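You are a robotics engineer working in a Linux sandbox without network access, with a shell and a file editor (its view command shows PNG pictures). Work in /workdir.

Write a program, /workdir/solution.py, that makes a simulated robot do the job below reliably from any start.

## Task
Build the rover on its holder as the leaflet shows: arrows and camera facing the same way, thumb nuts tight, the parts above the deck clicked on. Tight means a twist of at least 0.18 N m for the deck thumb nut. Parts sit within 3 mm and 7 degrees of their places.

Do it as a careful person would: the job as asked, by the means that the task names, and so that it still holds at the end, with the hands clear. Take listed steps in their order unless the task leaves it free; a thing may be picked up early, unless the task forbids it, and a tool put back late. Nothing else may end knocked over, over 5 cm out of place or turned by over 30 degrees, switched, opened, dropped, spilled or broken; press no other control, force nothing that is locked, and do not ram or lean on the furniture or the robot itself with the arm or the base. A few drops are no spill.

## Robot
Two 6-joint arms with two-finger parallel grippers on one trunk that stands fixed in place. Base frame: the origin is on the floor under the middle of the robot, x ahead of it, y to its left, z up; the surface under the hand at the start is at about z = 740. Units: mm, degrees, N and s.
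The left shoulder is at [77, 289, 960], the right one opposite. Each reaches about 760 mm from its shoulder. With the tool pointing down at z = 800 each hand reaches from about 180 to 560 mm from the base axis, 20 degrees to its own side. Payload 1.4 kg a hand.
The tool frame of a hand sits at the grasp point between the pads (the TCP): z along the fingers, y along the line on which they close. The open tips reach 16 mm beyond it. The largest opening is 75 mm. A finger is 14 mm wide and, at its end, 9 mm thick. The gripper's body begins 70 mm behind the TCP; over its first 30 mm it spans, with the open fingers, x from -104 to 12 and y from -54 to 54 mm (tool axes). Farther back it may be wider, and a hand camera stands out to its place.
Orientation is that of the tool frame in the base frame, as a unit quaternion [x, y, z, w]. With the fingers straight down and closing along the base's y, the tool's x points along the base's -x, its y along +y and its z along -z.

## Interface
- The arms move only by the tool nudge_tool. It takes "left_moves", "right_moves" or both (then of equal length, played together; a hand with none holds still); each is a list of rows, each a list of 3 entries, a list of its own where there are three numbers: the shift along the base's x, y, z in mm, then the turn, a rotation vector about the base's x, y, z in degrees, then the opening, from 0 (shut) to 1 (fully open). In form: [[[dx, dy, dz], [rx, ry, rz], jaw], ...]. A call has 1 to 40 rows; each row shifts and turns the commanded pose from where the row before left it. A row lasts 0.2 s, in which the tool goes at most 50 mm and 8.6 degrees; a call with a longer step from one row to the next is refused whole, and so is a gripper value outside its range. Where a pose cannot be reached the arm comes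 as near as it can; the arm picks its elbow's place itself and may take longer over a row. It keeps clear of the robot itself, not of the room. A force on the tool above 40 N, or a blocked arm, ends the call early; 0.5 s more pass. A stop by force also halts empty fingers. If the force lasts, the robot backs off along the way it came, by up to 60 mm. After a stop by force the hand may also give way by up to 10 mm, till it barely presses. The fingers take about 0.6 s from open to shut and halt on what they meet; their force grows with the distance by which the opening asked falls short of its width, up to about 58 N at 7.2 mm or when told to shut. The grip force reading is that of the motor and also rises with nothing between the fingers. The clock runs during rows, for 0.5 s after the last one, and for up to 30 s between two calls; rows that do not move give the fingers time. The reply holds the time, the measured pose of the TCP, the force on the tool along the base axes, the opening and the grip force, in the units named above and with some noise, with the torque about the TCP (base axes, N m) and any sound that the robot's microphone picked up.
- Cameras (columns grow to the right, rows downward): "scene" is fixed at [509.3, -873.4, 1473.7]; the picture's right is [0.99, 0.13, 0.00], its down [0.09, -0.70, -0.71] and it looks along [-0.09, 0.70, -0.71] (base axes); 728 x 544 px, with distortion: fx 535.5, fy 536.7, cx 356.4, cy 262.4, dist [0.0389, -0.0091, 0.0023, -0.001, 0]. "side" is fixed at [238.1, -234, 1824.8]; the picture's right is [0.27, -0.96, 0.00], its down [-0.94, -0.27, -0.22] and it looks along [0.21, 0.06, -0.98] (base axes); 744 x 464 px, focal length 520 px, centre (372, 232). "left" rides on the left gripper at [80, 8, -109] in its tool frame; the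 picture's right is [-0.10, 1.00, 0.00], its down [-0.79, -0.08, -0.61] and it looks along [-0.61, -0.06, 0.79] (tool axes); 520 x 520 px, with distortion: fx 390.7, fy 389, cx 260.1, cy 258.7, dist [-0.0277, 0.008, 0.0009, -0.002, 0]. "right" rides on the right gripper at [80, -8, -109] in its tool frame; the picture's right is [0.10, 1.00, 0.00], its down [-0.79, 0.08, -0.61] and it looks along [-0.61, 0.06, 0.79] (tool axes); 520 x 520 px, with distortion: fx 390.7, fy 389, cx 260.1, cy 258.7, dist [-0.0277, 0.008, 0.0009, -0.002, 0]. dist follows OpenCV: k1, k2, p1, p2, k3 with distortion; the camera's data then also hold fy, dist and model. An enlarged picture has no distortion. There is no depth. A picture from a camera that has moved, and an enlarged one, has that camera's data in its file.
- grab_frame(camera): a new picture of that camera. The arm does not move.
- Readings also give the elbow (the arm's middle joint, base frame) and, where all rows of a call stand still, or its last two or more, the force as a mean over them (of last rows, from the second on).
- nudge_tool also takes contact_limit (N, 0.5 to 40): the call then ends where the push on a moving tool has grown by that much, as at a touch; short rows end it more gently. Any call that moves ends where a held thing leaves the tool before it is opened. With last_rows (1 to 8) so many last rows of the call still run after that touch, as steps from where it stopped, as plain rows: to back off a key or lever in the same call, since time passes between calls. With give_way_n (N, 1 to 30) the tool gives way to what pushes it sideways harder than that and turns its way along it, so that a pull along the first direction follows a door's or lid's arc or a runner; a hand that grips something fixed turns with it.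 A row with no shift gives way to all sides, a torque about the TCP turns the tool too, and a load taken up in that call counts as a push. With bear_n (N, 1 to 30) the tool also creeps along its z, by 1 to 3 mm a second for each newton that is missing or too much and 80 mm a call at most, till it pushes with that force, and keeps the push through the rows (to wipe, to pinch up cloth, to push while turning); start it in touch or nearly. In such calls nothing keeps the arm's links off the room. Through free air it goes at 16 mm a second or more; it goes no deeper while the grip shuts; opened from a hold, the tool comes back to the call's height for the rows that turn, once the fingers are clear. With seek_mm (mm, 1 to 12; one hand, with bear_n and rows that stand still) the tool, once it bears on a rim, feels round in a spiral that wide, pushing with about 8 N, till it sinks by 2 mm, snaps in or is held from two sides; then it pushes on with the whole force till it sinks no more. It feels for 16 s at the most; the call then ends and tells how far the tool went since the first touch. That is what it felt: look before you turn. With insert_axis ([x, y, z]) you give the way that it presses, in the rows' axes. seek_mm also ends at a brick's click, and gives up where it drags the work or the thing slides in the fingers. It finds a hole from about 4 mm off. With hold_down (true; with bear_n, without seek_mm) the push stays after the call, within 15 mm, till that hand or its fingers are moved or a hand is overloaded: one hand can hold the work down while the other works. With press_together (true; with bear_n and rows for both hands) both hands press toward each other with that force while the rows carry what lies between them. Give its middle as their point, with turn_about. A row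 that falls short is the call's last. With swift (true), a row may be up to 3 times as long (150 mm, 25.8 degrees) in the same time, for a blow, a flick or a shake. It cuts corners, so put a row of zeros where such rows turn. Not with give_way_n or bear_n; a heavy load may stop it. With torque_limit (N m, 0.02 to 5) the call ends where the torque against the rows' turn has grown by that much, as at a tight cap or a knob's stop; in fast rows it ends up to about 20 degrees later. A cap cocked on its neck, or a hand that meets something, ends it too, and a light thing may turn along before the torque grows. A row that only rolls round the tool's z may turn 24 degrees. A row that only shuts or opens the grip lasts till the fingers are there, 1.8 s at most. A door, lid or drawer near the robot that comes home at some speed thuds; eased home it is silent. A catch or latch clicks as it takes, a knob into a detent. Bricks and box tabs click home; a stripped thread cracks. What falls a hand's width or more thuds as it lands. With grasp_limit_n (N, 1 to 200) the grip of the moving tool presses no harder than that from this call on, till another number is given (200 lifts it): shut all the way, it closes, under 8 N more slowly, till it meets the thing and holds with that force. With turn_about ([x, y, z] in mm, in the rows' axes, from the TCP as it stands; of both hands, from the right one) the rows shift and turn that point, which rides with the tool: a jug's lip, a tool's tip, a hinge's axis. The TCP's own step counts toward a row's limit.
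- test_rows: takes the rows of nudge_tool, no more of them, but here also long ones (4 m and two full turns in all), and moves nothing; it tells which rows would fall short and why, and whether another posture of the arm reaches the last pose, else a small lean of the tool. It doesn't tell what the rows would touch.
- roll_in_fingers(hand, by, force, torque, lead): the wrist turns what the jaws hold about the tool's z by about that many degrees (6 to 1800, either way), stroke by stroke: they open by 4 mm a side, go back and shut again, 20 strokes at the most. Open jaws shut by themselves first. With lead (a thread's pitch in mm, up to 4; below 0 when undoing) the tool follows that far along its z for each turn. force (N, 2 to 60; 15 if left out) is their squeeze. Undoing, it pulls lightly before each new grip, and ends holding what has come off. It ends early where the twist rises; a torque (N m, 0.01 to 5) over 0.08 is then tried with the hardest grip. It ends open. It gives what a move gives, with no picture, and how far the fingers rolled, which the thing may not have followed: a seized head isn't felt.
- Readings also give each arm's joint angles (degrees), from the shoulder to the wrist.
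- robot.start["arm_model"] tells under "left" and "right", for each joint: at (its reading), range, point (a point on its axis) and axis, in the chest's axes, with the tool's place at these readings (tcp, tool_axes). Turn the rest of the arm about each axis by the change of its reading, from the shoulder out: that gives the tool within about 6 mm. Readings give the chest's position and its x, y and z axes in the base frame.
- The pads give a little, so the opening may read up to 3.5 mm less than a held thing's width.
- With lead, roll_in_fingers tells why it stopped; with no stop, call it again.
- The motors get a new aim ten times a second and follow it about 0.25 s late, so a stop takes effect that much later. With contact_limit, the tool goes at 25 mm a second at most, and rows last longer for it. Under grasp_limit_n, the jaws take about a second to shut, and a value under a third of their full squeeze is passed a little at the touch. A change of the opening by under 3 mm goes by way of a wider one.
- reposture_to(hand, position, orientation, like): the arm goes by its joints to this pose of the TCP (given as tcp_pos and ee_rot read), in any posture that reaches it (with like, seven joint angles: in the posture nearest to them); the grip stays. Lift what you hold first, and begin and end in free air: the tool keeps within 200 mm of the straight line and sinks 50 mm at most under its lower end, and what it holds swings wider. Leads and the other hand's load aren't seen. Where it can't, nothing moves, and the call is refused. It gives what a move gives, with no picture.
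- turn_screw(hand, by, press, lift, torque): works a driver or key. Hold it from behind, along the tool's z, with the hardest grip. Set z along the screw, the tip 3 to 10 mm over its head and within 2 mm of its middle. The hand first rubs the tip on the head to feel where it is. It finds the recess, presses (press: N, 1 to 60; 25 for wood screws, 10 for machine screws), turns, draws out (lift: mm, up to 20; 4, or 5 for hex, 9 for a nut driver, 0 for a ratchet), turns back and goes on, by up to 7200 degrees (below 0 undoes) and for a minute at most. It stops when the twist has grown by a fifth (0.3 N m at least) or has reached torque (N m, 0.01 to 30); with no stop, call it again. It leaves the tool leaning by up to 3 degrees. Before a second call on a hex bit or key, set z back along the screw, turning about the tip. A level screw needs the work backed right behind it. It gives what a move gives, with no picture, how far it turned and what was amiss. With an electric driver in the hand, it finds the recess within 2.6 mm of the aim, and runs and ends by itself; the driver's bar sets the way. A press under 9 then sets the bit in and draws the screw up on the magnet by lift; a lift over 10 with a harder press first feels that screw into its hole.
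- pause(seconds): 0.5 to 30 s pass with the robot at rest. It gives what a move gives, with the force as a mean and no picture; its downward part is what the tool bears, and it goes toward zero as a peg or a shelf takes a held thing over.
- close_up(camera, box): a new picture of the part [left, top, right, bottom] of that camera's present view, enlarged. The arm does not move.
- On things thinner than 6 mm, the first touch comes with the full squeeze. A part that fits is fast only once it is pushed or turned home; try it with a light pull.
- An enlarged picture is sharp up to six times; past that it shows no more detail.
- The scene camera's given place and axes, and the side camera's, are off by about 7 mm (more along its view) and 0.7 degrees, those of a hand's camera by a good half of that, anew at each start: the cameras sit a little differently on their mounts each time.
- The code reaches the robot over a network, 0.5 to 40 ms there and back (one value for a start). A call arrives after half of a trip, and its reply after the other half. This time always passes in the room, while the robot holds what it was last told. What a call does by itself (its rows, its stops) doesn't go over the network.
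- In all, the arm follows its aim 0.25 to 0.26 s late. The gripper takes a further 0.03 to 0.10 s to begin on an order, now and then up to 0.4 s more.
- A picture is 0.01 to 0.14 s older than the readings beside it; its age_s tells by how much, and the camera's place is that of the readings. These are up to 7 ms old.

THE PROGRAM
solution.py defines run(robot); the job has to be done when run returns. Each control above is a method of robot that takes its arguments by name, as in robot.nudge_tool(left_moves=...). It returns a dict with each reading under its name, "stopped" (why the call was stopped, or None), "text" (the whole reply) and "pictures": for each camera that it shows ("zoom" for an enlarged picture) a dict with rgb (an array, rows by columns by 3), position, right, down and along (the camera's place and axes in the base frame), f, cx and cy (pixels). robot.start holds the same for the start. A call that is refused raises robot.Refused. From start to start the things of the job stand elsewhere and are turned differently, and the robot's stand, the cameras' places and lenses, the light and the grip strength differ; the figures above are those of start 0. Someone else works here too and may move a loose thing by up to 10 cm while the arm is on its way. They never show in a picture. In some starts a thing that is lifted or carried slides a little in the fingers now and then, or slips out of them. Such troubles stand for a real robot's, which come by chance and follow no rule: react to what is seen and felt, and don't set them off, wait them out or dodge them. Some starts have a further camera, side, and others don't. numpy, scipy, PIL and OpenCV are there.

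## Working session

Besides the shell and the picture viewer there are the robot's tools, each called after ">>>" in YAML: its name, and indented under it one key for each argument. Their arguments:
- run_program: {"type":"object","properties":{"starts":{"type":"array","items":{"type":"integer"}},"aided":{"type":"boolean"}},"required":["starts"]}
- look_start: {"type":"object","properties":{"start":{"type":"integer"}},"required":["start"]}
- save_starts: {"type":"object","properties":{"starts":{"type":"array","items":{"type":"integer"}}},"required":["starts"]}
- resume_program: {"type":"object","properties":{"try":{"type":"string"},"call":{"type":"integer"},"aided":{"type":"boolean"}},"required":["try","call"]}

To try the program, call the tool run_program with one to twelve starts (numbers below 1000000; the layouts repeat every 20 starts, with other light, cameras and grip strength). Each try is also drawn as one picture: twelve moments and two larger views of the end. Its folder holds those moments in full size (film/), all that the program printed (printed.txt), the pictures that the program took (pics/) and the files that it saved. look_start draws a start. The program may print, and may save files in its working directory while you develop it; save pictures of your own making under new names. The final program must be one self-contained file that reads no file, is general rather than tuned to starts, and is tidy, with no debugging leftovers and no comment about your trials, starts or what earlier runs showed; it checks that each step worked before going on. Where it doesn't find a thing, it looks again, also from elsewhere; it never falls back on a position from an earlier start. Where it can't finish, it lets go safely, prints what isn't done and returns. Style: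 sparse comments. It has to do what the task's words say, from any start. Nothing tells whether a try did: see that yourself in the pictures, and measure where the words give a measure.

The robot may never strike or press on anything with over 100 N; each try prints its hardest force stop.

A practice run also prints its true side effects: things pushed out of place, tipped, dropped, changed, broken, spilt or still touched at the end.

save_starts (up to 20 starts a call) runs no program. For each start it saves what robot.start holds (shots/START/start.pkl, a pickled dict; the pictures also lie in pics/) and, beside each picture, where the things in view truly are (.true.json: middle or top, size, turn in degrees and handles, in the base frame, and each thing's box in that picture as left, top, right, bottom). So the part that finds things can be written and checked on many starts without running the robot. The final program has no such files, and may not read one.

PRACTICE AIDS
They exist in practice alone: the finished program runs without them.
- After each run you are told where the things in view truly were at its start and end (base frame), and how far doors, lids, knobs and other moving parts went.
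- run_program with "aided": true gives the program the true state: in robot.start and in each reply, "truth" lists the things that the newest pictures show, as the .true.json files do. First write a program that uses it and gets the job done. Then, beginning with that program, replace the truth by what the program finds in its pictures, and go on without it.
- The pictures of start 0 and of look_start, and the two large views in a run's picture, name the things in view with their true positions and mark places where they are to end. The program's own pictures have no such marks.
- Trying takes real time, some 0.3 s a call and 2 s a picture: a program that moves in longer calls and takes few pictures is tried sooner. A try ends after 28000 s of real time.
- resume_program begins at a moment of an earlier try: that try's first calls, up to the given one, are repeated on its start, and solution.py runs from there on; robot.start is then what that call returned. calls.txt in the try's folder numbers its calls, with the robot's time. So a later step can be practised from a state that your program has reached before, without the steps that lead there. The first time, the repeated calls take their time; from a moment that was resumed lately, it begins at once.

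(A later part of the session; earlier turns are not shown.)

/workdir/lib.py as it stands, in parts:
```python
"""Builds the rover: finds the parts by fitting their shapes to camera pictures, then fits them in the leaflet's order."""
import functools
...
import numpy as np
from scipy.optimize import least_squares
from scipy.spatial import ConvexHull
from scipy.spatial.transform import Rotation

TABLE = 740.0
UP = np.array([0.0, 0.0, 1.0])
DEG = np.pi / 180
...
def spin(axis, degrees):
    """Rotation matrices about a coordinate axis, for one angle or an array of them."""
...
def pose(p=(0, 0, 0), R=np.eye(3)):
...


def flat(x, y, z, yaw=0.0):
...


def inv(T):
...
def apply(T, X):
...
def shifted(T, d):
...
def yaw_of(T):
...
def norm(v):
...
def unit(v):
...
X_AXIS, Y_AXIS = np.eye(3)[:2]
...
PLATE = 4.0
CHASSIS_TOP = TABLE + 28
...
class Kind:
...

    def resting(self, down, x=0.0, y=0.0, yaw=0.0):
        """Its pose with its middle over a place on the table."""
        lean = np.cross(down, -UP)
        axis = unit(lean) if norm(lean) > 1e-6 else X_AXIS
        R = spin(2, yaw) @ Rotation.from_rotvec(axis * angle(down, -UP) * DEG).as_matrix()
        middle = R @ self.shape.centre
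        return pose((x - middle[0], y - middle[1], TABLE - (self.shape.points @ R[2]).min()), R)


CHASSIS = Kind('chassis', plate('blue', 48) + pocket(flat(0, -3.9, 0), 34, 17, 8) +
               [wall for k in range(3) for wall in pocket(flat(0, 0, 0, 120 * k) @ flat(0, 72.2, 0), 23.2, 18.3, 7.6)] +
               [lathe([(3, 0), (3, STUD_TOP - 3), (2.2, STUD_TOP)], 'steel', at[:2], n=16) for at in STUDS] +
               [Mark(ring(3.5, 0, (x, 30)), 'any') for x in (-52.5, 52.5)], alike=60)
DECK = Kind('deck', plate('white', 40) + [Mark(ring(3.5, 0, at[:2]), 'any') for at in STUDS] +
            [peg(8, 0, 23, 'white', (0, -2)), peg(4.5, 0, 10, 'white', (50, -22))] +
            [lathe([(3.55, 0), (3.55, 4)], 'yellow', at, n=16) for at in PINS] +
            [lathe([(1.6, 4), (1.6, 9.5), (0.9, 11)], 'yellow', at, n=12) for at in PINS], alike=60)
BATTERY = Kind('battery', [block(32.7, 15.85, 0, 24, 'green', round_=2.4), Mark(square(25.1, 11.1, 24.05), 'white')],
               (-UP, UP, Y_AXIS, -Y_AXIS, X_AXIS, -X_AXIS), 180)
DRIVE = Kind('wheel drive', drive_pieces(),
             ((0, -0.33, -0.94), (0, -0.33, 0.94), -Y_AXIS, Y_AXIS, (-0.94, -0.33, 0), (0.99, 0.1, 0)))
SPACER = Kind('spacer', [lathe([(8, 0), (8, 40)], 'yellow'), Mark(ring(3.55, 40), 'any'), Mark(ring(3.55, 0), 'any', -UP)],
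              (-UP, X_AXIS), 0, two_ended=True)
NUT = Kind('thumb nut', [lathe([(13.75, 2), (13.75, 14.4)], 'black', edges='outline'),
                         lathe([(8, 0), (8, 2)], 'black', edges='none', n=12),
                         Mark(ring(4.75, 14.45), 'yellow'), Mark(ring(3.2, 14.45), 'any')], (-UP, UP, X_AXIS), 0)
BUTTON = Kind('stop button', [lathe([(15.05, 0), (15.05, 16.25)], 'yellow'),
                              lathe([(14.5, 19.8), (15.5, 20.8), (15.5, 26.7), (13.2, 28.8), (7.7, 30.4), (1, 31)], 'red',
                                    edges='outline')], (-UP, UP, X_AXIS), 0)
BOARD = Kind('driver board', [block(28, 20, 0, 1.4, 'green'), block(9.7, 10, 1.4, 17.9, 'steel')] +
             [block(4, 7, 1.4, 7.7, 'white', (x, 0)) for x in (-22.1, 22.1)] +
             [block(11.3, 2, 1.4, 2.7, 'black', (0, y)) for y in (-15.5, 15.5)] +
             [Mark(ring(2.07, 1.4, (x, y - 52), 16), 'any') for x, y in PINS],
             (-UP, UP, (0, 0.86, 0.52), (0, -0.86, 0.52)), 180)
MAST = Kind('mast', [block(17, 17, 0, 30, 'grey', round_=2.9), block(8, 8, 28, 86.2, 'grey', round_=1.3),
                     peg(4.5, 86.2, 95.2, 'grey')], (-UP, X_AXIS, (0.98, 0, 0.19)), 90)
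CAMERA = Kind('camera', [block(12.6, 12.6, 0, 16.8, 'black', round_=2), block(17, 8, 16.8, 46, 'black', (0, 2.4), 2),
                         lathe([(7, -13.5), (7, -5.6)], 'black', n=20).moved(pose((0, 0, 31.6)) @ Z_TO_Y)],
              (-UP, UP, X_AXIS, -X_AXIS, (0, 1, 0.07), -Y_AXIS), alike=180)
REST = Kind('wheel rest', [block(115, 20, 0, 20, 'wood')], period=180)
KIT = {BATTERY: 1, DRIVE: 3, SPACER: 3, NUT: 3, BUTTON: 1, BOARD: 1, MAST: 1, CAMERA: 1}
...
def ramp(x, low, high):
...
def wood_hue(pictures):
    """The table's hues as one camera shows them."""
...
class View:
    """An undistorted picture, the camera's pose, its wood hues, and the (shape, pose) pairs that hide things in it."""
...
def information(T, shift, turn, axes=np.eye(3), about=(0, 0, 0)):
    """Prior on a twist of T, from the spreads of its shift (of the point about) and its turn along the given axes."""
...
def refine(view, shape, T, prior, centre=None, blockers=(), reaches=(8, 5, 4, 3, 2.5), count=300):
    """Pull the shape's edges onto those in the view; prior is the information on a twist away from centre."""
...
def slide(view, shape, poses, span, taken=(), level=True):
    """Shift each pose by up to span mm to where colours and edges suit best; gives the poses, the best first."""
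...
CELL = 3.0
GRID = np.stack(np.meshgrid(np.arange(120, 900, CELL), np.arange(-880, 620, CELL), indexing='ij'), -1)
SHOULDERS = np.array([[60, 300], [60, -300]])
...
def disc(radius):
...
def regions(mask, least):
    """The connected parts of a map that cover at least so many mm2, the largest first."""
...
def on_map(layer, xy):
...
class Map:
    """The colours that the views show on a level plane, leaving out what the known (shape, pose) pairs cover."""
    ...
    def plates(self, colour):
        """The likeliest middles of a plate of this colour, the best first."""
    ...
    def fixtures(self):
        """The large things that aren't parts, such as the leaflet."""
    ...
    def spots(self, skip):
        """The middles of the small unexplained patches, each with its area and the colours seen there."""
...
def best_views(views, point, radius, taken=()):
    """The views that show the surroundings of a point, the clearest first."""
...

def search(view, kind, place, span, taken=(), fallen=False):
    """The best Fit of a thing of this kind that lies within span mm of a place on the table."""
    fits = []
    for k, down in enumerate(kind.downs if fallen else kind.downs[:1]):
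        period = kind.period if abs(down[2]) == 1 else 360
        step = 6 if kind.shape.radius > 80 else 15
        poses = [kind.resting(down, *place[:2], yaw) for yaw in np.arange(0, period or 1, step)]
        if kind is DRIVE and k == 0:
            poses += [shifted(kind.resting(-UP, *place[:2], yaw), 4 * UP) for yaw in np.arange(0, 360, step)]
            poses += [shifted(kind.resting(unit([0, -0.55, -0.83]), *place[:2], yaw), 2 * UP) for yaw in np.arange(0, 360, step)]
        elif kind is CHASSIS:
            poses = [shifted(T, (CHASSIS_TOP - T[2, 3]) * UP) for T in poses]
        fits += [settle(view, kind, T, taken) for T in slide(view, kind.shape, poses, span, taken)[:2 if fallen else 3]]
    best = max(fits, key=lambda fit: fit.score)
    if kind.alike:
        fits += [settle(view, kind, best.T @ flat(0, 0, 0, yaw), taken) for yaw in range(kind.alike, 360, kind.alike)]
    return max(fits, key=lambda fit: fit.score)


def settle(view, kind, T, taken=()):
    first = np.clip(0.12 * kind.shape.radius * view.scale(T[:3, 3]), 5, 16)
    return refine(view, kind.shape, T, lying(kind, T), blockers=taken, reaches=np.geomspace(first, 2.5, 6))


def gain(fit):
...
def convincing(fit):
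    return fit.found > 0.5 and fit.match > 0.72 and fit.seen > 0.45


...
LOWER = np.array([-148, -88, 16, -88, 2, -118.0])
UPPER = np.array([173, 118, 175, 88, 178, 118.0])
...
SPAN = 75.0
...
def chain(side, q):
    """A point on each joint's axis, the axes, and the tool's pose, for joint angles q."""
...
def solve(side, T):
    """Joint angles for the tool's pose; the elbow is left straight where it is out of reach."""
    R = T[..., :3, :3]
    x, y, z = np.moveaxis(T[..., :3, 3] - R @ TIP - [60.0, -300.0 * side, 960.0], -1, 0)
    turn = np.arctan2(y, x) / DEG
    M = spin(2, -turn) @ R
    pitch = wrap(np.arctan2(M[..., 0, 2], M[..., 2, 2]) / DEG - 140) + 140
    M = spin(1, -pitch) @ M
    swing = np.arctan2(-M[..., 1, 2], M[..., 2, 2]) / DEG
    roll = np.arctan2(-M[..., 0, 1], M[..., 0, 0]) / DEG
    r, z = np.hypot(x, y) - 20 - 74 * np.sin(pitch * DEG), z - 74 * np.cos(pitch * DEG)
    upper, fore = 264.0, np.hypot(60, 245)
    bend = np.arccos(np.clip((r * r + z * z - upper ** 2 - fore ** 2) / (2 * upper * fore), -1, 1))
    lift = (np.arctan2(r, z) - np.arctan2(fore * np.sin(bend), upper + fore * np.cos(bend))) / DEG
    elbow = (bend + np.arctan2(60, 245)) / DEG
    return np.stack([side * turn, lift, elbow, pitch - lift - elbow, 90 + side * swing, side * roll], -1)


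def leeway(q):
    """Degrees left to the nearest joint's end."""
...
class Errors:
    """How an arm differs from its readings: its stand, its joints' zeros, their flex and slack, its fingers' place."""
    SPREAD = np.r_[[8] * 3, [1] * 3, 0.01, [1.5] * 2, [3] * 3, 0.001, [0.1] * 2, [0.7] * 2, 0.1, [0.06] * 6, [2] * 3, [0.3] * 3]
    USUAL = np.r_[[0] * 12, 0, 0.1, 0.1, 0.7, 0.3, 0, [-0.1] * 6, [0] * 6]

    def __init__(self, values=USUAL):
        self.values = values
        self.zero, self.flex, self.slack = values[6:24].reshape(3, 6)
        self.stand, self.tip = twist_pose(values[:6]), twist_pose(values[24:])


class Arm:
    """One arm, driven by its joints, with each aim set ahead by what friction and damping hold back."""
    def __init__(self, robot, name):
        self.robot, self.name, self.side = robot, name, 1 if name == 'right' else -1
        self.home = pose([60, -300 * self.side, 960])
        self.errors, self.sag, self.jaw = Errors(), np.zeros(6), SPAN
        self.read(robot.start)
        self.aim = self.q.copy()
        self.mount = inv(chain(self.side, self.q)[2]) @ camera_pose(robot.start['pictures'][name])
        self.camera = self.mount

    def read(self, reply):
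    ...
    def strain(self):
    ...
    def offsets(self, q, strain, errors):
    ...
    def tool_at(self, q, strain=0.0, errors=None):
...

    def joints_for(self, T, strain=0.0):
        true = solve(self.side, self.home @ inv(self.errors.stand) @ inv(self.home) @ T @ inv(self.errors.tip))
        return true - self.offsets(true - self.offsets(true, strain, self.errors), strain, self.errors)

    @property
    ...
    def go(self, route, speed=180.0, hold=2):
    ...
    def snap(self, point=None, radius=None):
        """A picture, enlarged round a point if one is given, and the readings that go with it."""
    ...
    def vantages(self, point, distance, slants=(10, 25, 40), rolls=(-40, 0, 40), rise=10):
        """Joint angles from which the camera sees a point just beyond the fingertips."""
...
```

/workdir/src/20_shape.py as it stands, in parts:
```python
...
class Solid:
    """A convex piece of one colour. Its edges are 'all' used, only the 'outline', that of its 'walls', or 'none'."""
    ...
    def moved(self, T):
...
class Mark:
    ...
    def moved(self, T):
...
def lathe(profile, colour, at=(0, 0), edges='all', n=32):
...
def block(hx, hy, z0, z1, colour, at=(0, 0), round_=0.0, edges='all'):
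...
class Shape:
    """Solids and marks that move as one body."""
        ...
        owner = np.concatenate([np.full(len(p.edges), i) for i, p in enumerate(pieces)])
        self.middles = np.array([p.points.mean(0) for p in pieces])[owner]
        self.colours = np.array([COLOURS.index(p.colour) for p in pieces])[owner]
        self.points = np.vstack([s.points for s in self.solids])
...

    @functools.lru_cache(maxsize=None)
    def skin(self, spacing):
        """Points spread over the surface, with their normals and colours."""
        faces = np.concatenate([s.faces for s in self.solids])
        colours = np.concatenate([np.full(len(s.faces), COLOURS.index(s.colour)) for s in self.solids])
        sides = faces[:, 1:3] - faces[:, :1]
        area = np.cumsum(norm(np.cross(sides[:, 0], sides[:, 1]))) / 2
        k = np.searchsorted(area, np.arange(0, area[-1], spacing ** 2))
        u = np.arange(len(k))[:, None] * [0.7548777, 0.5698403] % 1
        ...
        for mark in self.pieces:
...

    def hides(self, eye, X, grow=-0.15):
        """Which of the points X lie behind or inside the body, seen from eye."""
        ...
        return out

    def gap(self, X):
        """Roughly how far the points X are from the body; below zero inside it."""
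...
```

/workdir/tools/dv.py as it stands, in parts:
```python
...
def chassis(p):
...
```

View /workdir/v/a.png

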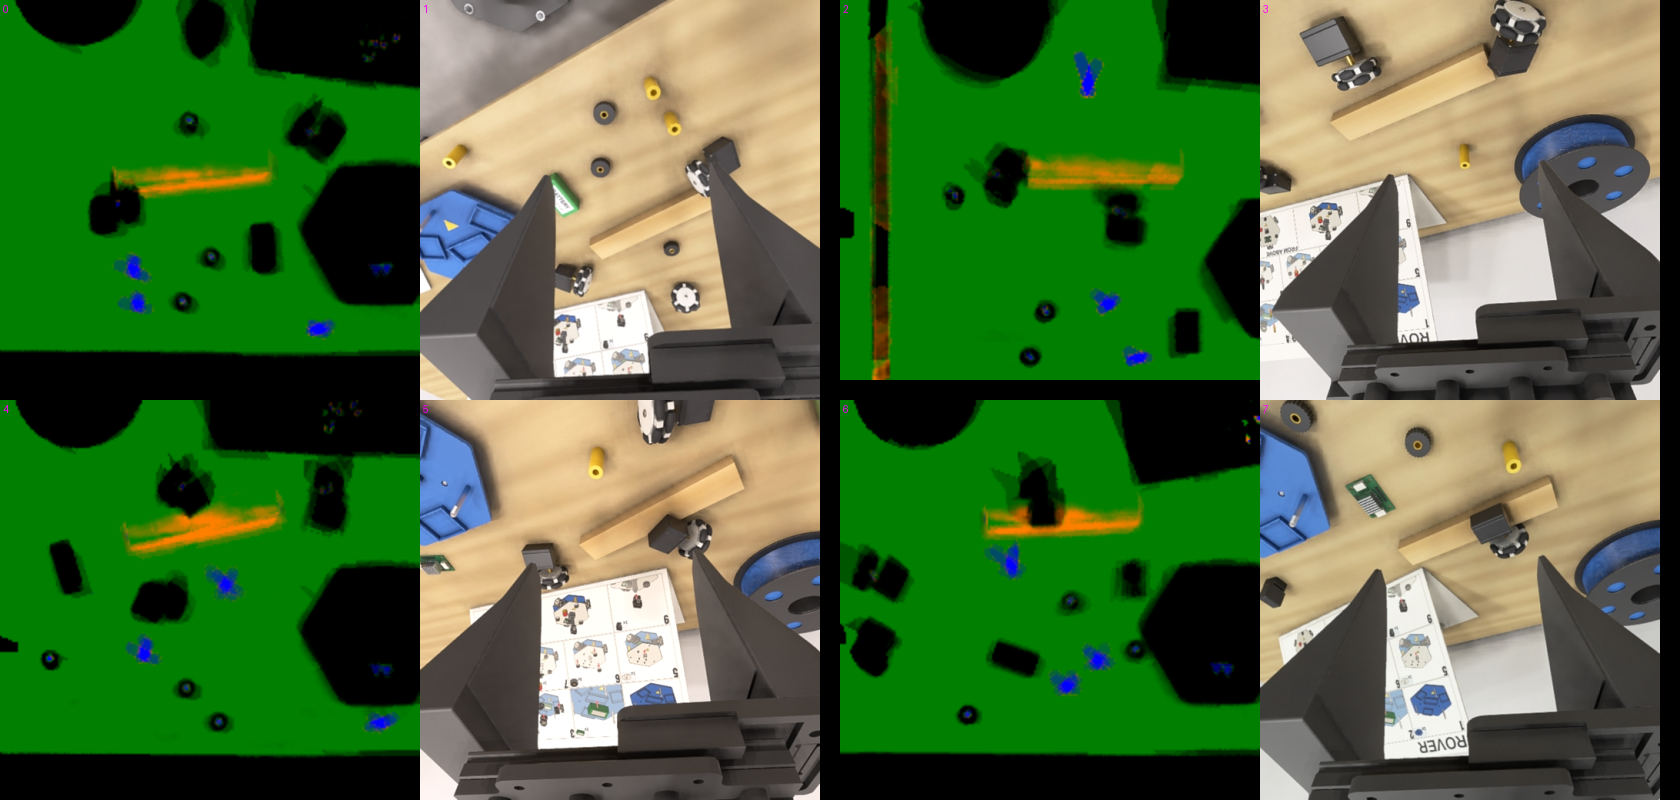

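```bash
cd /workdir
python3 - <<'E'
s=open('/workdir/src/10_base.py').read()
s=s.replace("from scipy.optimize import least_squares\nfrom scipy.spatial import ConvexHull\n","from scipy.ndimage import distance_transform_edt\nfrom scipy.optimize import least_squares\nfrom scipy.spatial import ConvexHull, cKDTree\n")
open('/workdir/src/10_base.py','w').write(s)

s=open('/workdir/src/20_shape.py').read()
s=s.replace('''    def hides(self''','''    @functools.lru_cache(maxsize=None)
    def cloud(self, spacing):
        """Corners and surface points, for keeping clear of."""
        X, normals, _ = self.skin(spacing)
        X = np.vstack([self.points, X[normals[:, 2] > -0.9] if self.radius > 80 else X])
        return X[np.unique(np.floor(X / (0.6 * spacing)), axis=0, return_index=True)[1]]

    def hides(self''')
s+='''class Field:
    """The distance to a shape, looked up on a grid; it levels off at the margin."""

    def __init__(self, shape, cell, margin):
        self.low, self.cell = shape.points.min(0) - margin, cell
        axes = [np.arange(low, high + margin, cell) for low, high in zip(self.low, shape.points.max(0))]
        outside = np.array([shape.gap(layer) > cell / 4 for layer in np.stack(np.meshgrid(*axes, indexing='ij'), -1)])
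        self.values = np.minimum(cell * distance_transform_edt(outside), margin - cell).astype(np.float32)

    def __call__(self, X):
        index = (X * np.float32(1 / self.cell) + np.float32(0.5 - self.low / self.cell)).astype(np.int32)
        return self.values.take(np.ravel_multi_index(np.moveaxis(index, -1, 0), self.values.shape, mode='clip'))


'''
open('/workdir/src/20_shape.py','w').write(s)

s=open('/workdir/src/25_parts.py').read()
a=s.index("@functools.lru_cache(maxsize=None)\ndef hand_shape"); b=s.index("    def resting(")
s=s[:a]+'''def finger(side, gap):
    levels = ((15.4, -7.3, 2.75, 0.2, 2.5), (-11.2, -28.4, 7.6, 0.7, 4), (-58.5, -78, 27.1, 5.3, 10))
    cuts = [[[x, side * (gap / 2 + y), z] for x, y in ((6.8, 0), (6.8, front), (back, inner), (back, outer))]
            for z, back, front, inner, outer in levels]
    return [Solid(cuts[k] + cuts[k + 1], 'black', 'walls') for k in (0, 1)]


@functools.lru_cache(maxsize=None)
def hand_shape(gap):
    """What a hand's camera sees of that hand."""
    return Shape(finger(-1, gap) + finger(1, gap) + [block(58, max(54, gap / 2 + 27), -100, -55, 'black', (-46, 0), edges='none')])


FINGER = Shape(finger(1, 0) + [block(7, 4.5, -20, 16, 'black', (0, 4.5))])
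BODY = Shape([block(58, 54, -100, -58, 'black', (-46, 0)), lathe([(38, -100), (38, -205)], 'black', (-44, 0), n=8),
              block(45, 14, -116, -100, 'black', (30, 0)),
              block(13, 25, -26, 1, 'black').moved(pose((80, 0, -109), spin(1, -37.6)))])


class Kind:
    """A sort of thing: its shape, the ways down in which it can rest, and the turns that leave it the same or alike."""

    def __init__(self, name, pieces, downs=(-UP,), period=360, alike=0, two_ended=False):
        self.name, self.shape, self.period, self.alike = name, Shape(pieces), period, alike
        self.colour = pieces[0].colour
        self.downs = unit(downs)
        self.twins = pose(R=spin(2, np.arange(0, 360, period or 15)))
        if two_ended:
            self.twins = np.vstack([self.twins, self.twins @ pose(2 * self.shape.centre, spin(0, 180))])

'''+s[b:]
s=s.rstrip()+'''

# Where each part can be pinched: the point, the axis along which the fingers close, the width, and a cost.
PINCHES = {
    BATTERY: [((0, 0, 18), Y_AXIS, 31.7, 0), ((0, 0, 12), Y_AXIS, 31.7, 0.1), ((0, 0, 18), X_AXIS, 65.4, 0.6),
              ((0, 0, 12), UP, 24, 0.2)],
    DRIVE: [((0, 7, 17.5), X_AXIS, 44.8, 0), ((0, -3, 17.5), X_AXIS, 44.8, 0.3), ((-11, 14.8, 17.5), Y_AXIS, 64.5, 0.7),
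            ((-11, 37.9, 14), X_AXIS, 55, 1.0), ((4, 5, 12.35), UP, 24.7, 0.2)],
    SPACER: [((0, 0, 29), Y_AXIS, 16, 0), ((0, 0, 20), Y_AXIS, 16, 0.15)],
    DECK: [((0, -2, 11.5), X_AXIS, 16, 0), ((0, -2, 11.5), Y_AXIS, 16, 0)],
    NUT: [((0, 0, 10.5), Y_AXIS, 27.5, 0)],
    BUTTON: [((0, 0, 11), Y_AXIS, 30.5, 0), ((0, 0, 16), Y_AXIS, 30.5, 0.4)],
    BOARD: [((0, 0, 12.5), Y_AXIS, 20, 0), ((0, 0, 14), X_AXIS, 19.4, 0.4)],
    MAST: [((0, 0, 66), Y_AXIS, 16, 0), ((0, 0, 50), Y_AXIS, 16, 0.1), ((0, 0, 20), Y_AXIS, 34, 0.3)],
    CAMERA: [((0, 2.4, 30), X_AXIS, 34, 0), ((0, -1.5, 31.6), Y_AXIS, 23.9, 0.5)],
}


'''
open('/workdir/src/25_parts.py','w').write(s)

s=open('/workdir/src/40_arm.py').read()
s=s.replace("SPREAD = np.r_[[8] * 3, [1] * 3,","SPREAD = np.r_[20, 20, 10, 1, 1, 3,")
s=s.replace('''    def joints_for(self, T, strain=0.0):
        true = solve(self.side, self.home @ inv(self.errors.stand) @ inv(self.home) @ T @ inv(self.errors.tip))
        return true - self.offsets(true - self.offsets(true, strain, self.errors), strain, self.errors)
''','''    def rough_joints(self, T):
        return solve(self.side, self.home @ inv(self.errors.stand) @ inv(self.home) @ T @ inv(self.errors.tip)) - self.errors.zero

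    def joints_for(self, T, strain=0.0):
        q = self.rough_joints(T)
        true = q + self.errors.zero
        return true - self.offsets(true - self.offsets(q, strain, self.errors), strain, self.errors)
''')
open('/workdir/src/40_arm.py','w').write(s.rstrip()+'\n\n\n')
E
cat > src/45_world.py <<'E'
# ---------------------------------------------------------------- the world

CHEST = np.array([[x, y, z] for x, z in ((163, 800), (163, 820), (163, 838), (130, 838), (90, 838), (50, 838))
                  for y in range(-440, 441, 16)], float)


class Thing:
    def __init__(self, kind, T, trust=1.0):
        self.kind, self.shape, self.T, self.trust = kind, kind.shape, T, trust
        self.loose = kind in PINCHES
        self.failures = []

    @property
    def middle(self):
        return apply(self.T, self.shape.centre)


class World:
    """The things found so far, the points on the furniture, and a map of the table."""

    def __init__(self):
        self.things, self.furniture, self.doubts = [], CHEST, []
        self.fixtures = np.zeros(GRID.shape[:2], bool)
        self.open_table = np.zeros(GRID.shape[:2])

    def add(self, kind, fit):
        self.things.append(Thing(kind, fit.T, fit.score))
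        return self.things[-1]

    def near(self, point, reach, without=()):
        return [t for t in self.things if t not in without and norm(t.middle - point) < reach + t.shape.radius]

    def bodies(self, point=np.zeros(3), reach=np.inf, without=()):
        return [(t.shape, t.T) for t in self.near(point, reach, without)]

    def points(self, point, reach, spacing, without=()):
        X = np.vstack([self.furniture] + [apply(T, shape.cloud(spacing)) for shape, T in self.bodies(point, reach, without)])
        return X[norm(X - point) < reach]

    def chart(self, views):
        """Take the table's extent and the large things on it from the views; those rise toward their far side."""
        table = Map(views, self.bodies())
        self.fixtures = table.fixtures()
        points = [CHEST]
        for patch in regions(self.fixtures, 2000):
            xy = GRID[::4, ::4][patch[::4, ::4]]
            tops = np.minimum(70 + 1.73 * (norm(xy) - norm(xy).min()), 260)
            rim = ~(cv2.erode(patch.astype(np.uint8), disc(14)) > 0)[::4, ::4][patch[::4, ::4]]
            points += [np.c_[xy, TABLE + tops], np.c_[xy, TABLE + tops / 2][rim], np.c_[xy, TABLE + 8 + 0 * tops][rim]]
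        self.furniture = np.vstack(points)
        self.open_table = CELL * distance_transform_edt(table.table & ~self.fixtures & (table.count > 0) | ~np.isnan(
            np.where(Map(views).count > 0, np.where(table.table & ~self.fixtures, 0, np.nan), np.nan)))

    def find_plate(self, views, kind):
        height = CHASSIS_TOP if kind is CHASSIS else TABLE + PLATE
        for place in Map(views, self.bodies(), height).plates(kind.colour):
            for view in best_views(views, np.r_[place, height], 90)[:2]:
                fit = search(view, kind, place, 25, self.bodies())
                if fit.found > 0.45 and fit.match > 0.75:
                    return self.add(kind, fit)
        return None

    def find_rest(self, views):
        table = Map(views, (), TABLE + 12)
        strips = cv2.morphologyEx(np.uint8(table.share['beech'] > 0.3), cv2.MORPH_CLOSE, disc(9))
        for strip in regions(strips * (self.open_table > 20), 2000)[:1]:
            place = GRID[strip].mean(0)
            fits = [search(view, REST, place, 35, self.bodies()) for view in best_views(views, np.r_[place, TABLE], 70)[:3]]
            if fits:
                self.add(REST, max(fits, key=lambda fit: fit.found * fit.seen))

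    def notice(self, views, fallen=False):
        """Add the parts that the views show in unexplained places; what stays unexplained becomes a doubt."""
        doubts = []
        for _ in range(2):
            earlier, doubts = doubts, []
            for spot in Map(views, self.bodies(), TABLE + 12).spots(self.fixtures):
                place, area, colours = spot
                if any(norm(place - other[0]) < 3 for other in earlier) or not self.identify(views, *spot, fallen):
                    doubts.append(spot)
        self.doubts += doubts

    def identify(self, views, place, area, colours, fallen):
        point = np.r_[place, TABLE + 12]
        near = self.bodies(point, 110)
        if any(shape.gap(apply(inv(T), [point]))[0] < 3 for shape, T in near):
            return False
        kinds = [kind for kind in KIT if colours[kind.colour] + colours['red'] * (kind is BUTTON) > 0.12
                 and area > 0.15 * kind.shape.radius ** 2]
        for view in best_views(views, point, 30, near)[:1] if kinds else ():
            fits = {kind: search(view, kind, place, 12 + np.sqrt(area) / 2, near, fallen) for kind in kinds}
            kind = max(fits, key=lambda k: gain(fits[k]))
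            if convincing(fits[kind]):
                return self.add(kind, fits[kind])
        return False


E
python3 - <<'E'
s=open('/workdir/src/45_world.py').read()
a=s.index("        self.open_table = CELL * dist"); b=s.index("    def find_plate")
s=s[:a]+"        self.open_table = CELL * distance_transform_edt(table.table & ~self.fixtures)\n\n"+s[b:]
open('/workdir/src/45_world.py','w').write(s)
s=open('/workdir/src/35_table.py').read()
a=s.index("def search("); b=s.index("def settle(")
s=s[:a]+'''def postures(kind, place, fallen):
    """Lists of poses in which a thing may lie at a place, the likeliest list first."""
    def turned(down, lift=0.0):
        period = kind.period if abs(down[2]) == 1 else 360
        yaws = np.arange(0, period or 1, 6 if kind.shape.radius > 80 else 15)
        return [shifted(kind.resting(unit(down), *place[:2], yaw), lift * UP) for yaw in yaws]

    yield turned(kind.downs[0], CHASSIS_TOP - PLATE - TABLE if kind is CHASSIS else 0)
    if kind is DRIVE:
        yield [T for x in (-0.5, 0, 0.5) for y in (-0.65, -0.3, 0.05) for T in turned([x, y, -1.01], 3)]
    if fallen:
        yield from map(turned, kind.downs[1:])


def search(view, kind, place, span, taken=(), fallen=False):
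    """The best Fit of a thing of this kind that lies within span mm of a place on the table."""
    best = None
    for poses in postures(kind, place, fallen):
        fits = [settle(view, kind, T, taken) for T in slide(view, kind.shape, poses, span, taken)[:2 + len(poses) // 70]]
        best = max(fits + [best] * bool(best), key=lambda fit: fit.score)
        if kind is DRIVE and (best.score < 0.2 or best.score > 0.72) and not fallen:
            break
    turns = range(kind.alike, 360, kind.alike) if kind.alike else ()
    return max([best] + [settle(view, kind, best.T @ flat(0, 0, 0, yaw), taken) for yaw in turns], key=lambda fit: fit.score)


'''+s[b:]
s=s.replace("fit.found > 0.5 and fit.match > 0.72 and fit.seen > 0.45","fit.found > 0.55 and fit.match > 0.66 and fit.seen > 0.45")
open('/workdir/src/35_table.py','w').write(s.rstrip()+'\n\n\n')
E
cat > src/50_plan.py <<'E'
# ---------------------------------------------------------------- planning

STEEPEST = 64.0
HOVER = 38.0


@functools.lru_cache(maxsize=None)
def field(shape):
    return Field(shape, *((1.0, 16) if shape is FINGER else (3.0, 45) if shape.radius > 80 else (1.5, 24)))


def in_frames(T, X):
    return (X.astype(np.float32) - T[:, None, :3, 3].astype(np.float32)) @ T[:, :3, :3].astype(np.float32)


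def hand_room(T, gaps, fine, coarse):
    """How far the hand at the poses T is from the table and from points; its body counts as nearer than it is."""
    lowest = [(T[:, 2, None, :3] * shape.points).sum(-1) + T[:, 2, 3:] - TABLE for shape in (FINGER, BODY)]
    fingers = np.minimum(lowest[0], lowest[0] - 2 * T[:, 2, 1:2] * FINGER.points[:, 1]).min(1) - np.abs(T[:, 2, 1]) * gaps / 2
    X = in_frames(T, fine)
    X[..., 1] = np.abs(X[..., 1]) - np.reshape(gaps, (-1, 1)) / 2
    fingers = np.minimum(fingers, field(FINGER)(X).min(1, initial=15))
    body = np.minimum(lowest[1].min(1), field(BODY)(in_frames(T, coarse)).min(1, initial=42))
    return np.minimum(fingers, body / 2 - 2)


def link_room(arm, q, points):
    """The same for the wrist and the forearm."""
    joints = chain(arm.side, q)[0][:, 2:5]
    X = np.concatenate([np.linspace(joints[:, 0], joints[:, 1], 6, axis=1), joints[:, 2:]], 1)
    distance = np.minimum(cKDTree(points).query(X, distance_upper_bound=120)[0], X[..., 2] - TABLE)
    return (distance.min(1) - 50) / 2


class Grasps:
    """The tool poses in a kind's frame: one row for each of its twins, one column for each sort of grasp."""

    def __init__(self, kind):
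        poses, widths, costs = [], [], []
        for point, axis, width, cost in PINCHES[kind]:
            start = np.c_[np.roll(axis, -1), axis, np.roll(axis, 1)]
            for flip in (0, 180) if kind.period in (180, 360) else (0,):
                for R in start @ spin(1, np.arange(0, 360, 7.5)) @ spin(2, flip):
                    for depth, extra in ((9, 0), (12.5, 0.35)):
                        poses.append(pose(point - depth * R[:, 2], R))
                        widths.append(width)
                        costs.append(cost + extra)
        poses, widths, own = np.array(poses), np.array(widths), kind.shape.cloud(4)
        X = in_frames(poses, own)
        X[..., 1] = np.abs(X[..., 1]) - widths[:, None] / 2 - 3
        keep = (field(FINGER)(X).min(1) > 1.4) & (field(BODY)(in_frames(poses, own)).min(1) > 8)
        self.poses, self.widths, self.costs = kind.twins[:, None] @ poses[keep], widths[keep], np.array(costs)[keep]


@functools.lru_cache(maxsize=None)
def grasps_of(kind):
    return Grasps(kind)


def effort(arm, tools, rise=HOVER, steepest=STEEPEST, ease=45.0):
    """The cost of tool poses by their slant and their nearness to the joints' ends; infinite out of reach."""
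    slant = np.arccos(np.clip(-tools[..., 2, 2], -1, 1)) / DEG
    cost = np.full(slant.shape, np.inf)
    able = slant < steepest
    spare = np.minimum(*(leeway(arm.rough_joints(shifted(tools[able], lift * UP))) for lift in (0, rise)))
    cost[able] = np.where(spare > 1.5, (slant[able] / ease) ** 2 + 0.6 * ramp(-spare, -12, 0) ** 2, np.inf)
    return cost


class Site:
    """A thing at a pose where it is to be taken or left, and the room that the hand has there."""

    def __init__(self, world, thing, T, way_out=(HOVER * UP,), **limits):
        self.T, self.way_out, self.limits, self.grasps = T, np.array(way_out), limits, grasps_of(thing.kind)
        self.tools, middle = T @ self.grasps.poses, apply(T, thing.shape.centre)
        self.fine, self.coarse = world.points(middle, 125, 5, [thing]), world.points(middle, 420, 12, [thing])
        self.with_own = np.vstack([self.fine, apply(T, thing.shape.cloud(5))])
        self.efforts, self.rated, self.shunned = {}, {}, list(thing.failures)

    def effort(self, arm):
        if arm not in self.efforts:
            cost = effort(arm, self.tools, self.way_out[-1, 2], **self.limits)
            for tool in self.shunned:
                off = inv(tool) @ self.tools
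                cost += 0.7 * (norm(off[..., :3, 3]) < 12) * (np.trace(off, axis1=-2, axis2=-1) > 3.85)
            self.efforts[arm] = cost
        return self.efforts[arm]

    def rate(self, arm, sort):
        """The cheapest use of one sort of grasp here: cost, twin, opening, and the way by which the empty hand comes."""
        if (arm, sort) not in self.rated:
            base, best = self.effort(arm)[:, sort], (np.inf, 0, 0, None)
            for twin in np.argsort(base):
                if base[twin] >= best[0] - 0.05:
                    break
                room, opening, way = self.room(arm, self.tools[twin, sort], self.grasps.widths[sort])
                cost = base[twin] + 1.2 * ramp(-room, -6, 0) ** 2
                if room > 1.2 and cost < best[0]:
                    best = (cost, twin, opening, way)
            self.rated[arm, sort] = best
        return self.rated[arm, sort]

    def room(self, arm, tool, width):
        shut = hand_room(tool[None], width, self.fine, self.coarse)[0]
        best = (-np.inf, 0, None)
        if shut < 1.2:
            return best
        path = np.vstack([np.linspace(a, b, 4)[1:] for a, b in zip([np.zeros(3), *self.way_out], self.way_out)])
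        shut = min(shut, hand_room(pose(tool[:3, 3] + path, tool[:3, :3]), width, self.fine, self.coarse).min(),
                   link_room(arm, arm.rough_joints(tool[None]), np.vstack([CHEST[:1], self.coarse]))[0])
        for spare, way in itertools.product((17, 9), (HOVER * UP, -HOVER * tool[:3, 2])):
            opening = min(width + spare, SPAN)
            tools = pose(tool[:3, 3] + np.linspace(0, 1, 5)[:, None] * way, tool[:3, :3])
            room = min(shut, hand_room(tools, opening, self.with_own, self.coarse).min())
            if room > best[0] + 0.5 and leeway(arm.rough_joints(tools[-1])) > 0.5:
                best = (room, opening, way)
            if best[0] >= min(shut, 5.5):
                break
        return best


class Move:
    """One way to take a thing from one site and leave it at another with the same grasp."""

    def __init__(self, arm, sort, start, end):
        self.arm, self.sort, self.start, self.end = arm, sort, start, end
        cost, twin, self.opening, self.way_in = start.rate(arm, sort)
        end_cost, end_twin, self.release, self.way_back = end.rate(arm, sort) if cost < np.inf else (0, 0, 0, None)
        self.cost = cost + end_cost + start.grasps.costs[sort]
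        self.grasp, self.width = start.grasps.poses[twin, sort], start.grasps.widths[sort]
        self.goal = end.tools[end_twin, sort] @ inv(self.grasp)


def best_move(arms, start, end, limit=np.inf):
    """The cheapest Move between two sites that costs less than the limit, if there is one."""
    base = np.array([start.effort(arm).min(0) + end.effort(arm).min(0) + start.grasps.costs for arm in arms])
    best = None
    for k, sort in zip(*np.unravel_index(np.argsort(base, None), base.shape)):
        if base[k, sort] >= limit - 0.05:
            break
        move = Move(arms[k], sort, start, end)
        if move.cost < limit:
            best, limit = move, move.cost
    return best


def way_out(world, thing):
    """Shifts that take a thing off the table: straight up, else out from under what is over it first."""
    X = apply(inv(thing.T), world.points(thing.middle, thing.shape.radius + 100, 4, [thing]))
    back = thing.T[:3, :3].T

    def room(path):
        return field(thing.shape)(X - (path @ back.T)[:, None]).min(initial=20)

    least, rise = min(room(np.zeros((1, 3))), 3) - 0.1, np.linspace(4, HOVER, 9)[:, None] * UP
    if room(rise) >= least:
        return [HOVER * UP]
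    for length in (10, 20, 32, 46, 62):
        ends = spin(2, np.arange(0, 360, 15))[:, :, 0] * length + 1.5 * UP
        rooms = [room(end + rise) * (room(np.linspace(0.3, 1, 5)[:, None] * end) >= least - 1.5) for end in ends]
        if max(rooms) > 5:
            return [ends[np.argmax(rooms)], ends[np.argmax(rooms)] + HOVER * UP]
    return [HOVER * UP]


def free_places(world, thing, rover):
    """Places on the open table where a thing can be put down, clear of the others and of the rover."""
    xy = GRID[::8, ::8].reshape(-1, 2)
    radius = norm((thing.shape.points - thing.shape.centre)[:, :2] if thing.T[2, 2] > 0.9 else
                  thing.shape.points - thing.shape.centre).max()
    others = np.vstack([apply(T, shape.cloud(12))[:, :2] for shape, T in world.bodies(without=[thing])] +
                       [[spot[0]] for spot in world.doubts])
    room = np.minimum(np.minimum(cKDTree(others).query(xy)[0], norm(xy - rover[:2, 3]) - 128), on_map(world.open_table, xy))
    keep = (room > radius + 12) & (norm(xy[:, None] - SHOULDERS).min(1) < 560)
    return xy[keep], 0.5 * ramp(radius - room[keep], -45, -12)


def staged_move(world, arms, thing, start, seat, rover):
    """A Move to a place on the table from which the thing can go to its seat, or else one that brings it nearer to that."""
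    kind, grasps = thing.kind, start.grasps
    places, crowding = free_places(world, thing, rover)
    errand = crowding + (norm(places - thing.middle[:2]) + norm(places - rover[:2, 3])) / 1500
    middling = crowding + np.abs(norm(places[:, None] - SHOULDERS) - 380).sum(1) / 500
    finals = {arm: usable(seat, arm, seat.effort(arm).min(0) + grasps.costs, 6) for arm in arms}
    upright = max((kind.twins[:, 2, :3] @ thing.T[2, :3]))
    for down in sorted(kind.downs, key=lambda d: d[2]):
        for onward in (True, False) if down[2] == kind.downs[0, 2] else (False,):
            if not onward and -down[2] < upright + 0.3 and (down[2] != kind.downs[0, 2] or handy(thing)):
                continue
            order = np.argsort(errand if onward else middling)[:90 if onward else 25]
            yaws = np.arange(0, (kind.period or 1) if down[2] == -1 else 360, 20)
            poses = np.array([kind.resting(down, 0, 0, yaw) for yaw in yaws])
            poses = flat(0, 0, 0) @ pose(np.c_[places[order], 0 * order])[:, None] @ poses
            level = (np.arccos(np.clip(grasps.poses[..., :3, 2] @ down, -1, 1)).min(0) / DEG / 45) ** 2
            firsts = {arm: usable(start, arm, start.effort(arm).min(0) + grasps.costs + np.where(level < 2, level, np.inf), 10)
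                      for arm in arms}
            cost = (errand if onward else middling)[order, None] + cheapest(firsts, poses, grasps)
            if onward:
                cost = cost + cheapest(finals, poses, grasps)
            best, limit = None, np.inf
            for i, j in list(zip(*np.unravel_index(np.argsort(cost, None), cost.shape)))[:14]:
                if cost[i, j] >= limit - 0.15:
                    break
                site = Site(world, thing, poses[i, j])
                move = best_move(arms, start, site)
                after = move and onward and best_move(arms, site, seat)
                if move and (after or not onward):
                    total = (errand if onward else middling)[order[i]] + move.cost + (after.cost if onward else 0)
                    if total < limit:
                        best, limit = move, total
            if best:
                best.cost = limit + (0 if onward else 3)
                return best
    return None


def handy(thing):
    return thing.T[2, 2] > 0.8 and norm(thing.middle[:2] - SHOULDERS).max() < 520


def usable(site, arm, base, count):
    """Some cheap sorts of grasp that work at a site, with their costs there."""
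    found = {}
    for sort in np.argsort(base):
        if base[sort] == np.inf or len(found) == count:
            break
        if site.rate(arm, sort)[0] < np.inf:
            found[sort] = site.rate(arm, sort)[0] + site.grasps.costs[sort]
    return found


def cheapest(choices, poses, grasps):
    """For each pose of a thing, the least cost of reaching it with any of the arms' chosen sorts of grasp."""
    cost = np.full(poses.shape[:-2], np.inf)
    for arm, sorts in choices.items():
        for sort, own in sorts.items():
            cost = np.minimum(cost, own + effort(arm, poses[..., None, :, :] @ grasps.poses[:, sort]).min(-1))
    return cost


def route(world, arm, q, held=None, hold=None):
    """Joint angles that lead to q, as low as leaves room for the hand and what it holds."""
    points = world.points(np.array([400, 0, 800]), 1000, 12, [held])
    between = arm.tool_at(np.linspace(arm.q, q, 3 + int(np.abs(q - arm.q).max() / 6)))
    ends = between[[0, -1], :3, 3]
    best = (-np.inf, None)
    for height in np.arange(ends[:, 2].min(), 1130, 20):
        tools = between.copy()
        tools[:, 2, 3] = np.maximum(tools[:, 2, 3], height)
        way = np.vstack([np.clip(arm.joints_for(tools), LOWER + [2, 2, 6, 2, 2, 2], UPPER - 2), q])
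        path = np.vstack([arm.q, way])
        steps = 1 + (norm(np.diff(arm.tool_at(path)[:, :3, 3], axis=0)) // 16).astype(int)
        path = np.vstack([np.linspace(a, b, n + 1)[:-1] for a, b, n in zip(path, path[1:], steps)] + [q])
        tools = arm.tool_at(path)
        near = points[cKDTree(tools[:, :3, 3]).query(points, distance_upper_bound=420)[0] < 420]
        near = np.vstack([CHEST[:1], near])
        room = np.minimum(hand_room(tools, max(arm.gap, arm.jaw), near, near), link_room(arm, path, near))
        if held:
            T = tools @ hold
            lowest = apply(T, held.shape.points)[..., 2].min(1) - TABLE
            room = np.minimum(room, np.minimum(field(held.shape)(in_frames(T, near)).min(1), lowest) * 0.7)
        away = norm(tools[:, None, :3, 3] - ends) + np.abs(path[:, None] - path[[0, -1]]).max(-1)
        wanted = np.minimum(13, (room[[0, -1]] - 2.5 + 0.1 * away).min(1))
        margin = (room - wanted).min()
        if margin > best[0] + 0.5:
            best = (margin, way)
        if margin >= 0:
            return way
    return best[1]


E
cat > src/70_main.py <<'E'
# ---------------------------------------------------------------- looking over the table

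PARK = np.array([-30, 5, 100, 75, 90, -30.0])


class Unfinished(Exception):
    pass


def stance(arm, turn, reach, height, slant):
    place = pose([60, -300 * arm.side, 0]) @ flat(0, 0, 0, arm.side * turn)
    return solve(arm.side, place @ pose((reach, 0, height), spin(1, 180 - slant)))


def spread(choices, count, first):
    """Some joint angles that differ widely, in an order that makes short moves."""
    weights = np.array([1, 1, 1, 1.5, 1.5, 0.7])
    chosen = [choices[np.argmin(norm((choices - first) * weights))]]
    while len(chosen) < count:
        chosen.append(choices[np.argmax(np.min([norm((choices - q) * weights) for q in chosen], 0))])
    ordered = [chosen.pop(0)]
    while chosen:
        ordered.append(chosen.pop(int(np.argmin([norm((q - ordered[-1]) * weights) for q in chosen]))))
    return ordered


class Shot:
    """A picture kept with the arm's readings, so that it can be placed again once the arm is better known."""

    def __init__(self, arm, point=None, radius=None):
        self.arm, self.picture = arm, arm.snap(point, radius)
        self.q, self.strain, self.gap = arm.q.copy(), arm.strain(), round(arm.gap)

    def view(self):
        tool = self.arm.tool_at(self.q, self.strain)
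        return View(self.picture, tool @ self.arm.camera, self.arm.wood, [(hand_shape(self.gap), tool)])


class Surveyor:
    """Finds the things, and how the arms differ from their readings."""

    def __init__(self, robot):
        self.arms, self.world = [Arm(robot, 'left'), Arm(robot, 'right')], World()
        self.active = self.chassis = None

    def use(self, arm):
        if self.active not in (None, arm):
            self.travel(self.active, PARK)
        self.active = arm

    def travel(self, arm, q, held=None, hold=None):
        self.use(arm)
        return arm.go(route(self.world, arm, q, held, hold), 150 if held else 200, hold=3)

    def sweep(self, arm, shift=0.0):
        """Pictures along a near arc and then a far one, which stays over the table that the near one showed."""
        shots, first = [], -38 if arm.side > 0 else -12
        for turn in np.linspace(first, 45, 3) + shift:
            self.travel(arm, stance(arm, turn, 270, 1015, 0))
            shots.append(Shot(arm))
        if arm.wood is None:
            arm.wood = wood_hue([shot.picture for shot in shots])
            self.find_fingers(shots[0])
        table = ConvexHull(np.vstack([GRID[Map([shot.view() for shot in shots]).table], CHEST[:, :2], [[300, 300], [300, -300]]]))
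        for turn in np.linspace(50, first, 4 if arm.side > 0 else 3) + shift:
            for reach in (380, 320, 260):
                q = stance(arm, turn, reach, 1060, 20)
                if (apply(arm.tool_at(q), BODY.points)[:, :2] @ table.equations[:, :2].T + table.equations[:, 2]).max() < 15:
                    break
            self.travel(arm, q)
            shots.append(Shot(arm))
        return shots

    @staticmethod
    def find_fingers(shot):
        arm, hand = shot.arm, hand_shape(shot.gap)
        view, nominal = View(shot.picture, np.eye(4), arm.wood), inv(arm.mount)
        T = slide(view, Shape(hand.solids[:4]), [nominal], 10, level=False)[0]
        fit = refine(view, hand, T, information(T, 4, 0.25, about=arm.mount[:3, 3]), nominal)
        if fit.found > 0.6:
            arm.camera = inv(fit.T)

    def roomy(self, arm, choices, least=14):
        """Those of the joint angles at which hand and arm are well clear of everything."""
        points = self.world.points(np.array([400, 0, 800]), 1000, 12)
        tools = arm.tool_at(choices)
        room = np.minimum(hand_room(tools, SPAN, points, points), link_room(arm, choices, points))
        return choices[room > least]

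    def calibrate(self, arm):
        """Look at the chassis from several sides; its first sighting fixes the frame for both arms."""
        centre = self.chassis.T[:3, 3]
        choices = np.vstack([arm.vantages(centre, distance, rise=5) for distance in (260, 320)])
        choices = self.roomy(arm, choices[arm.tool_at(choices)[:, 2, 3] > TABLE + 160])
        for q in spread(choices, 10, arm.q)[:] if len(choices) else ():
            pass

    def survey(self):
        for arm in self.arms:
            arm.go(PARK)
        shots = [shot for arm in self.arms for shot in self.sweep(arm)]
        self.chassis = self.world.find_plate([shot.view() for shot in shots], CHASSIS)
E
python3 - <<'E'
s=open('/workdir/src/70_main.py').read()
a=s.index("        for q in spread(choices, 10, arm.q)")
s=s[:a]+'''        sightings = []
        for count in (6, 5):
            for q in spread(choices, count, arm.q) if len(choices) and len(sightings) < 5 else ():
                self.travel(arm, q)
                shot = Shot(arm, centre, 135 if sightings else 170)
                view, T = shot.view(), self.chassis.T
                poses = [T @ flat(0, 0, 0, yaw) for yaw in (-6, -3, 0, 3, 6)]
                T = slide(view, CHASSIS.shape, poses, 45, level=False)[0]
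                fit = refine(view, CHASSIS.shape, T, information(T, 10, 3), reaches=(14, 10, 8, 6, 4, 3, 2.5))
                if fit.found > 0.55 and fit.seen > 0.4:
                    sightings.append((shot.q, shot.strain, inv(view.T) @ fit.T, self.chassis.T))
                    arm.calibrate(sightings)
        if len(sightings) < 3:
            raise Unfinished(f'the {arm.name} camera could not make out the chassis')

    def survey(self):
        for arm in self.arms:
            arm.go(PARK)
        shots = []
        for shift in (0, -14, 10):
            shots += [shot for arm in self.arms for shot in self.sweep(arm, shift)]
            self.chassis = self.world.find_plate([shot.view() for shot in shots], CHASSIS)
            if self.chassis:
                break
        else:
            raise Unfinished('the chassis was not found')
        self.chassis.T = flat(*self.chassis.T[:2, 3], CHASSIS_TOP, yaw_of(self.chassis.T))
        self.world.find_plate([shot.view() for shot in shots], DECK)
        self.world.chart([shot.view() for shot in shots])
        for arm in self.arms[::-1]:
            self.calibrate(arm)
        self.take_stock([shot.view() for shot in shots])

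    def take_stock(self, views):
        world = self.world
        world.things, world.doubts = [t for t in world.things if not t.loose and t.kind is not REST], []
        if not any(t.kind is DECK for t in world.things):
            world.find_plate(views, DECK)
        world.chart(views)
        world.find_rest(views)
        world.notice(views)
'''
open('/workdir/src/70_main.py','w').write(s)
s=open('/workdir/src/40_arm.py').read()
s=s.replace("        self.camera = self.mount\n","        self.camera, self.wood = self.mount, None\n")
open('/workdir/src/40_arm.py','w').write(s)
E
cat > tools/harness.py <<'E'
import sys,os,pickle,copyreg,time,json,traceback,io
import lib
from lib import *
np.set_printoptions(suppress=True,precision=2,linewidth=170)
NAMED={k:v for k,v in vars(lib).items() if isinstance(v,Kind)}
NAMED.update({k+'.shape':v.shape for k,v in list(NAMED.items())})
IDS={id(v):k for k,v in NAMED.items()}
class Pk(pickle.Pickler):
    def persistent_id(self,o):
        if isinstance(o,Spy): return 'robot'
        return IDS.get(id(o))
def dump(o,f):
    with open(f,'wb') as h: Pk(h).dump(o)
def load(f,robot=None):
    class U(pickle.Unpickler):
        def persistent_load(self,k): return robot if k=='robot' else NAMED[k]
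    return U(open(f,'rb')).load()
class Spy:
    def __init__(s,robot,n=0): s.r=robot; s.n=n; s.start=robot.start; s.Refused=robot.Refused; s.t=robot.start.get('time',0); s.log=[]
    def __getattr__(s,k):
        f=getattr(s.r,k)
        def g(**kw):
            s.n+=1; r=f(**kw); s.t=r.get('time',s.t); s.last=r
            s.log.append((s.n,k,kw,{a:b for a,b in r.items() if a!='pictures'}))
            if r.get('stopped') or 'out of reach' in r['text'] or 'would meet' in r['text']: print(f'  [{s.n}] {k} STOP',r.get('stopped'),r['text'][:260].replace('\n',' | '))
            return r
        return g
E
cat > solution.py <<'E'
import sys; sys.path[:0]=['/workdir','/workdir/tools']
from harness import *
def run(robot):
    spy=Spy(robot); b=Surveyor(spy); keep=[]
    ts=Surveyor.take_stock
    def stock(self,views): keep.append([(dict(rgb=v.rgb,f=v.f[0],fy=v.f[1],cx=v.c[0]+.5,cy=v.c[1]+.5),v.T,v.wood,v.blockers[0][1]) for v in views]); dump((b,keep[0],spy.n),'survey.pkl')
    Surveyor.take_stock=stock
    cal=Arm.calibrate
    def c(self,S): r=cal(self,S); self.res=r; return r
    Arm.calibrate=c
    b.survey(); print(spy.n,spy.t,round(time.process_time()),[(len(a.res),np.abs(a.res).max().round(1)) for a in b.arms])
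E
cat > /tmp/t.py <<'E'
from lib import *
import time
t=time.time(); field(FINGER); field(BODY); print(time.time()-t)
for k in PINCHES:
    t=time.time(); g=grasps_of(k); print(k.name,g.poses.shape,len(k.shape.cloud(5)),len(k.shape.cloud(12)),round(time.time()-t,2),{float(w):int((g.widths==w).sum()) for w in set(g.widths)},[round(float(np.linalg.det(g.poses[0,0])),2)])
E
./py /tmp/t.py
```

```text
1.1181223392486572
battery (2, 768, 4, 4) 323 66 0.08 {24.0: 192, 65.4: 192, 31.7: 384} [1.0]
wheel drive (1, 657, 4, 4) 1025 237 0.33 {64.5: 192, 24.7: 115, 44.8: 233, 55.0: 117} [1.0]
spacer (48, 192, 4, 4) 115 34 0.02 {16.0: 192} [1.0]
deck (1, 125, 4, 4) 1490 303 0.24 {16.0: 125} [1.0]
thumb nut (24, 96, 4, 4) 129 33 0.01 {27.5: 96} [1.0]
stop button (24, 192, 4, 4) 316 79 0.02 {30.5: 192} [1.0]
driver board (2, 70, 4, 4) 238 53 0.04 {19.4: 10, 20.0: 60} [1.0]
mast (4, 201, 4, 4) 381 131 0.04 {16.0: 121, 34.0: 80} [1.0]
camera (1, 324, 4, 4) 302 55 0.04 {34.0: 192, 23.9: 132} [1.0]
```

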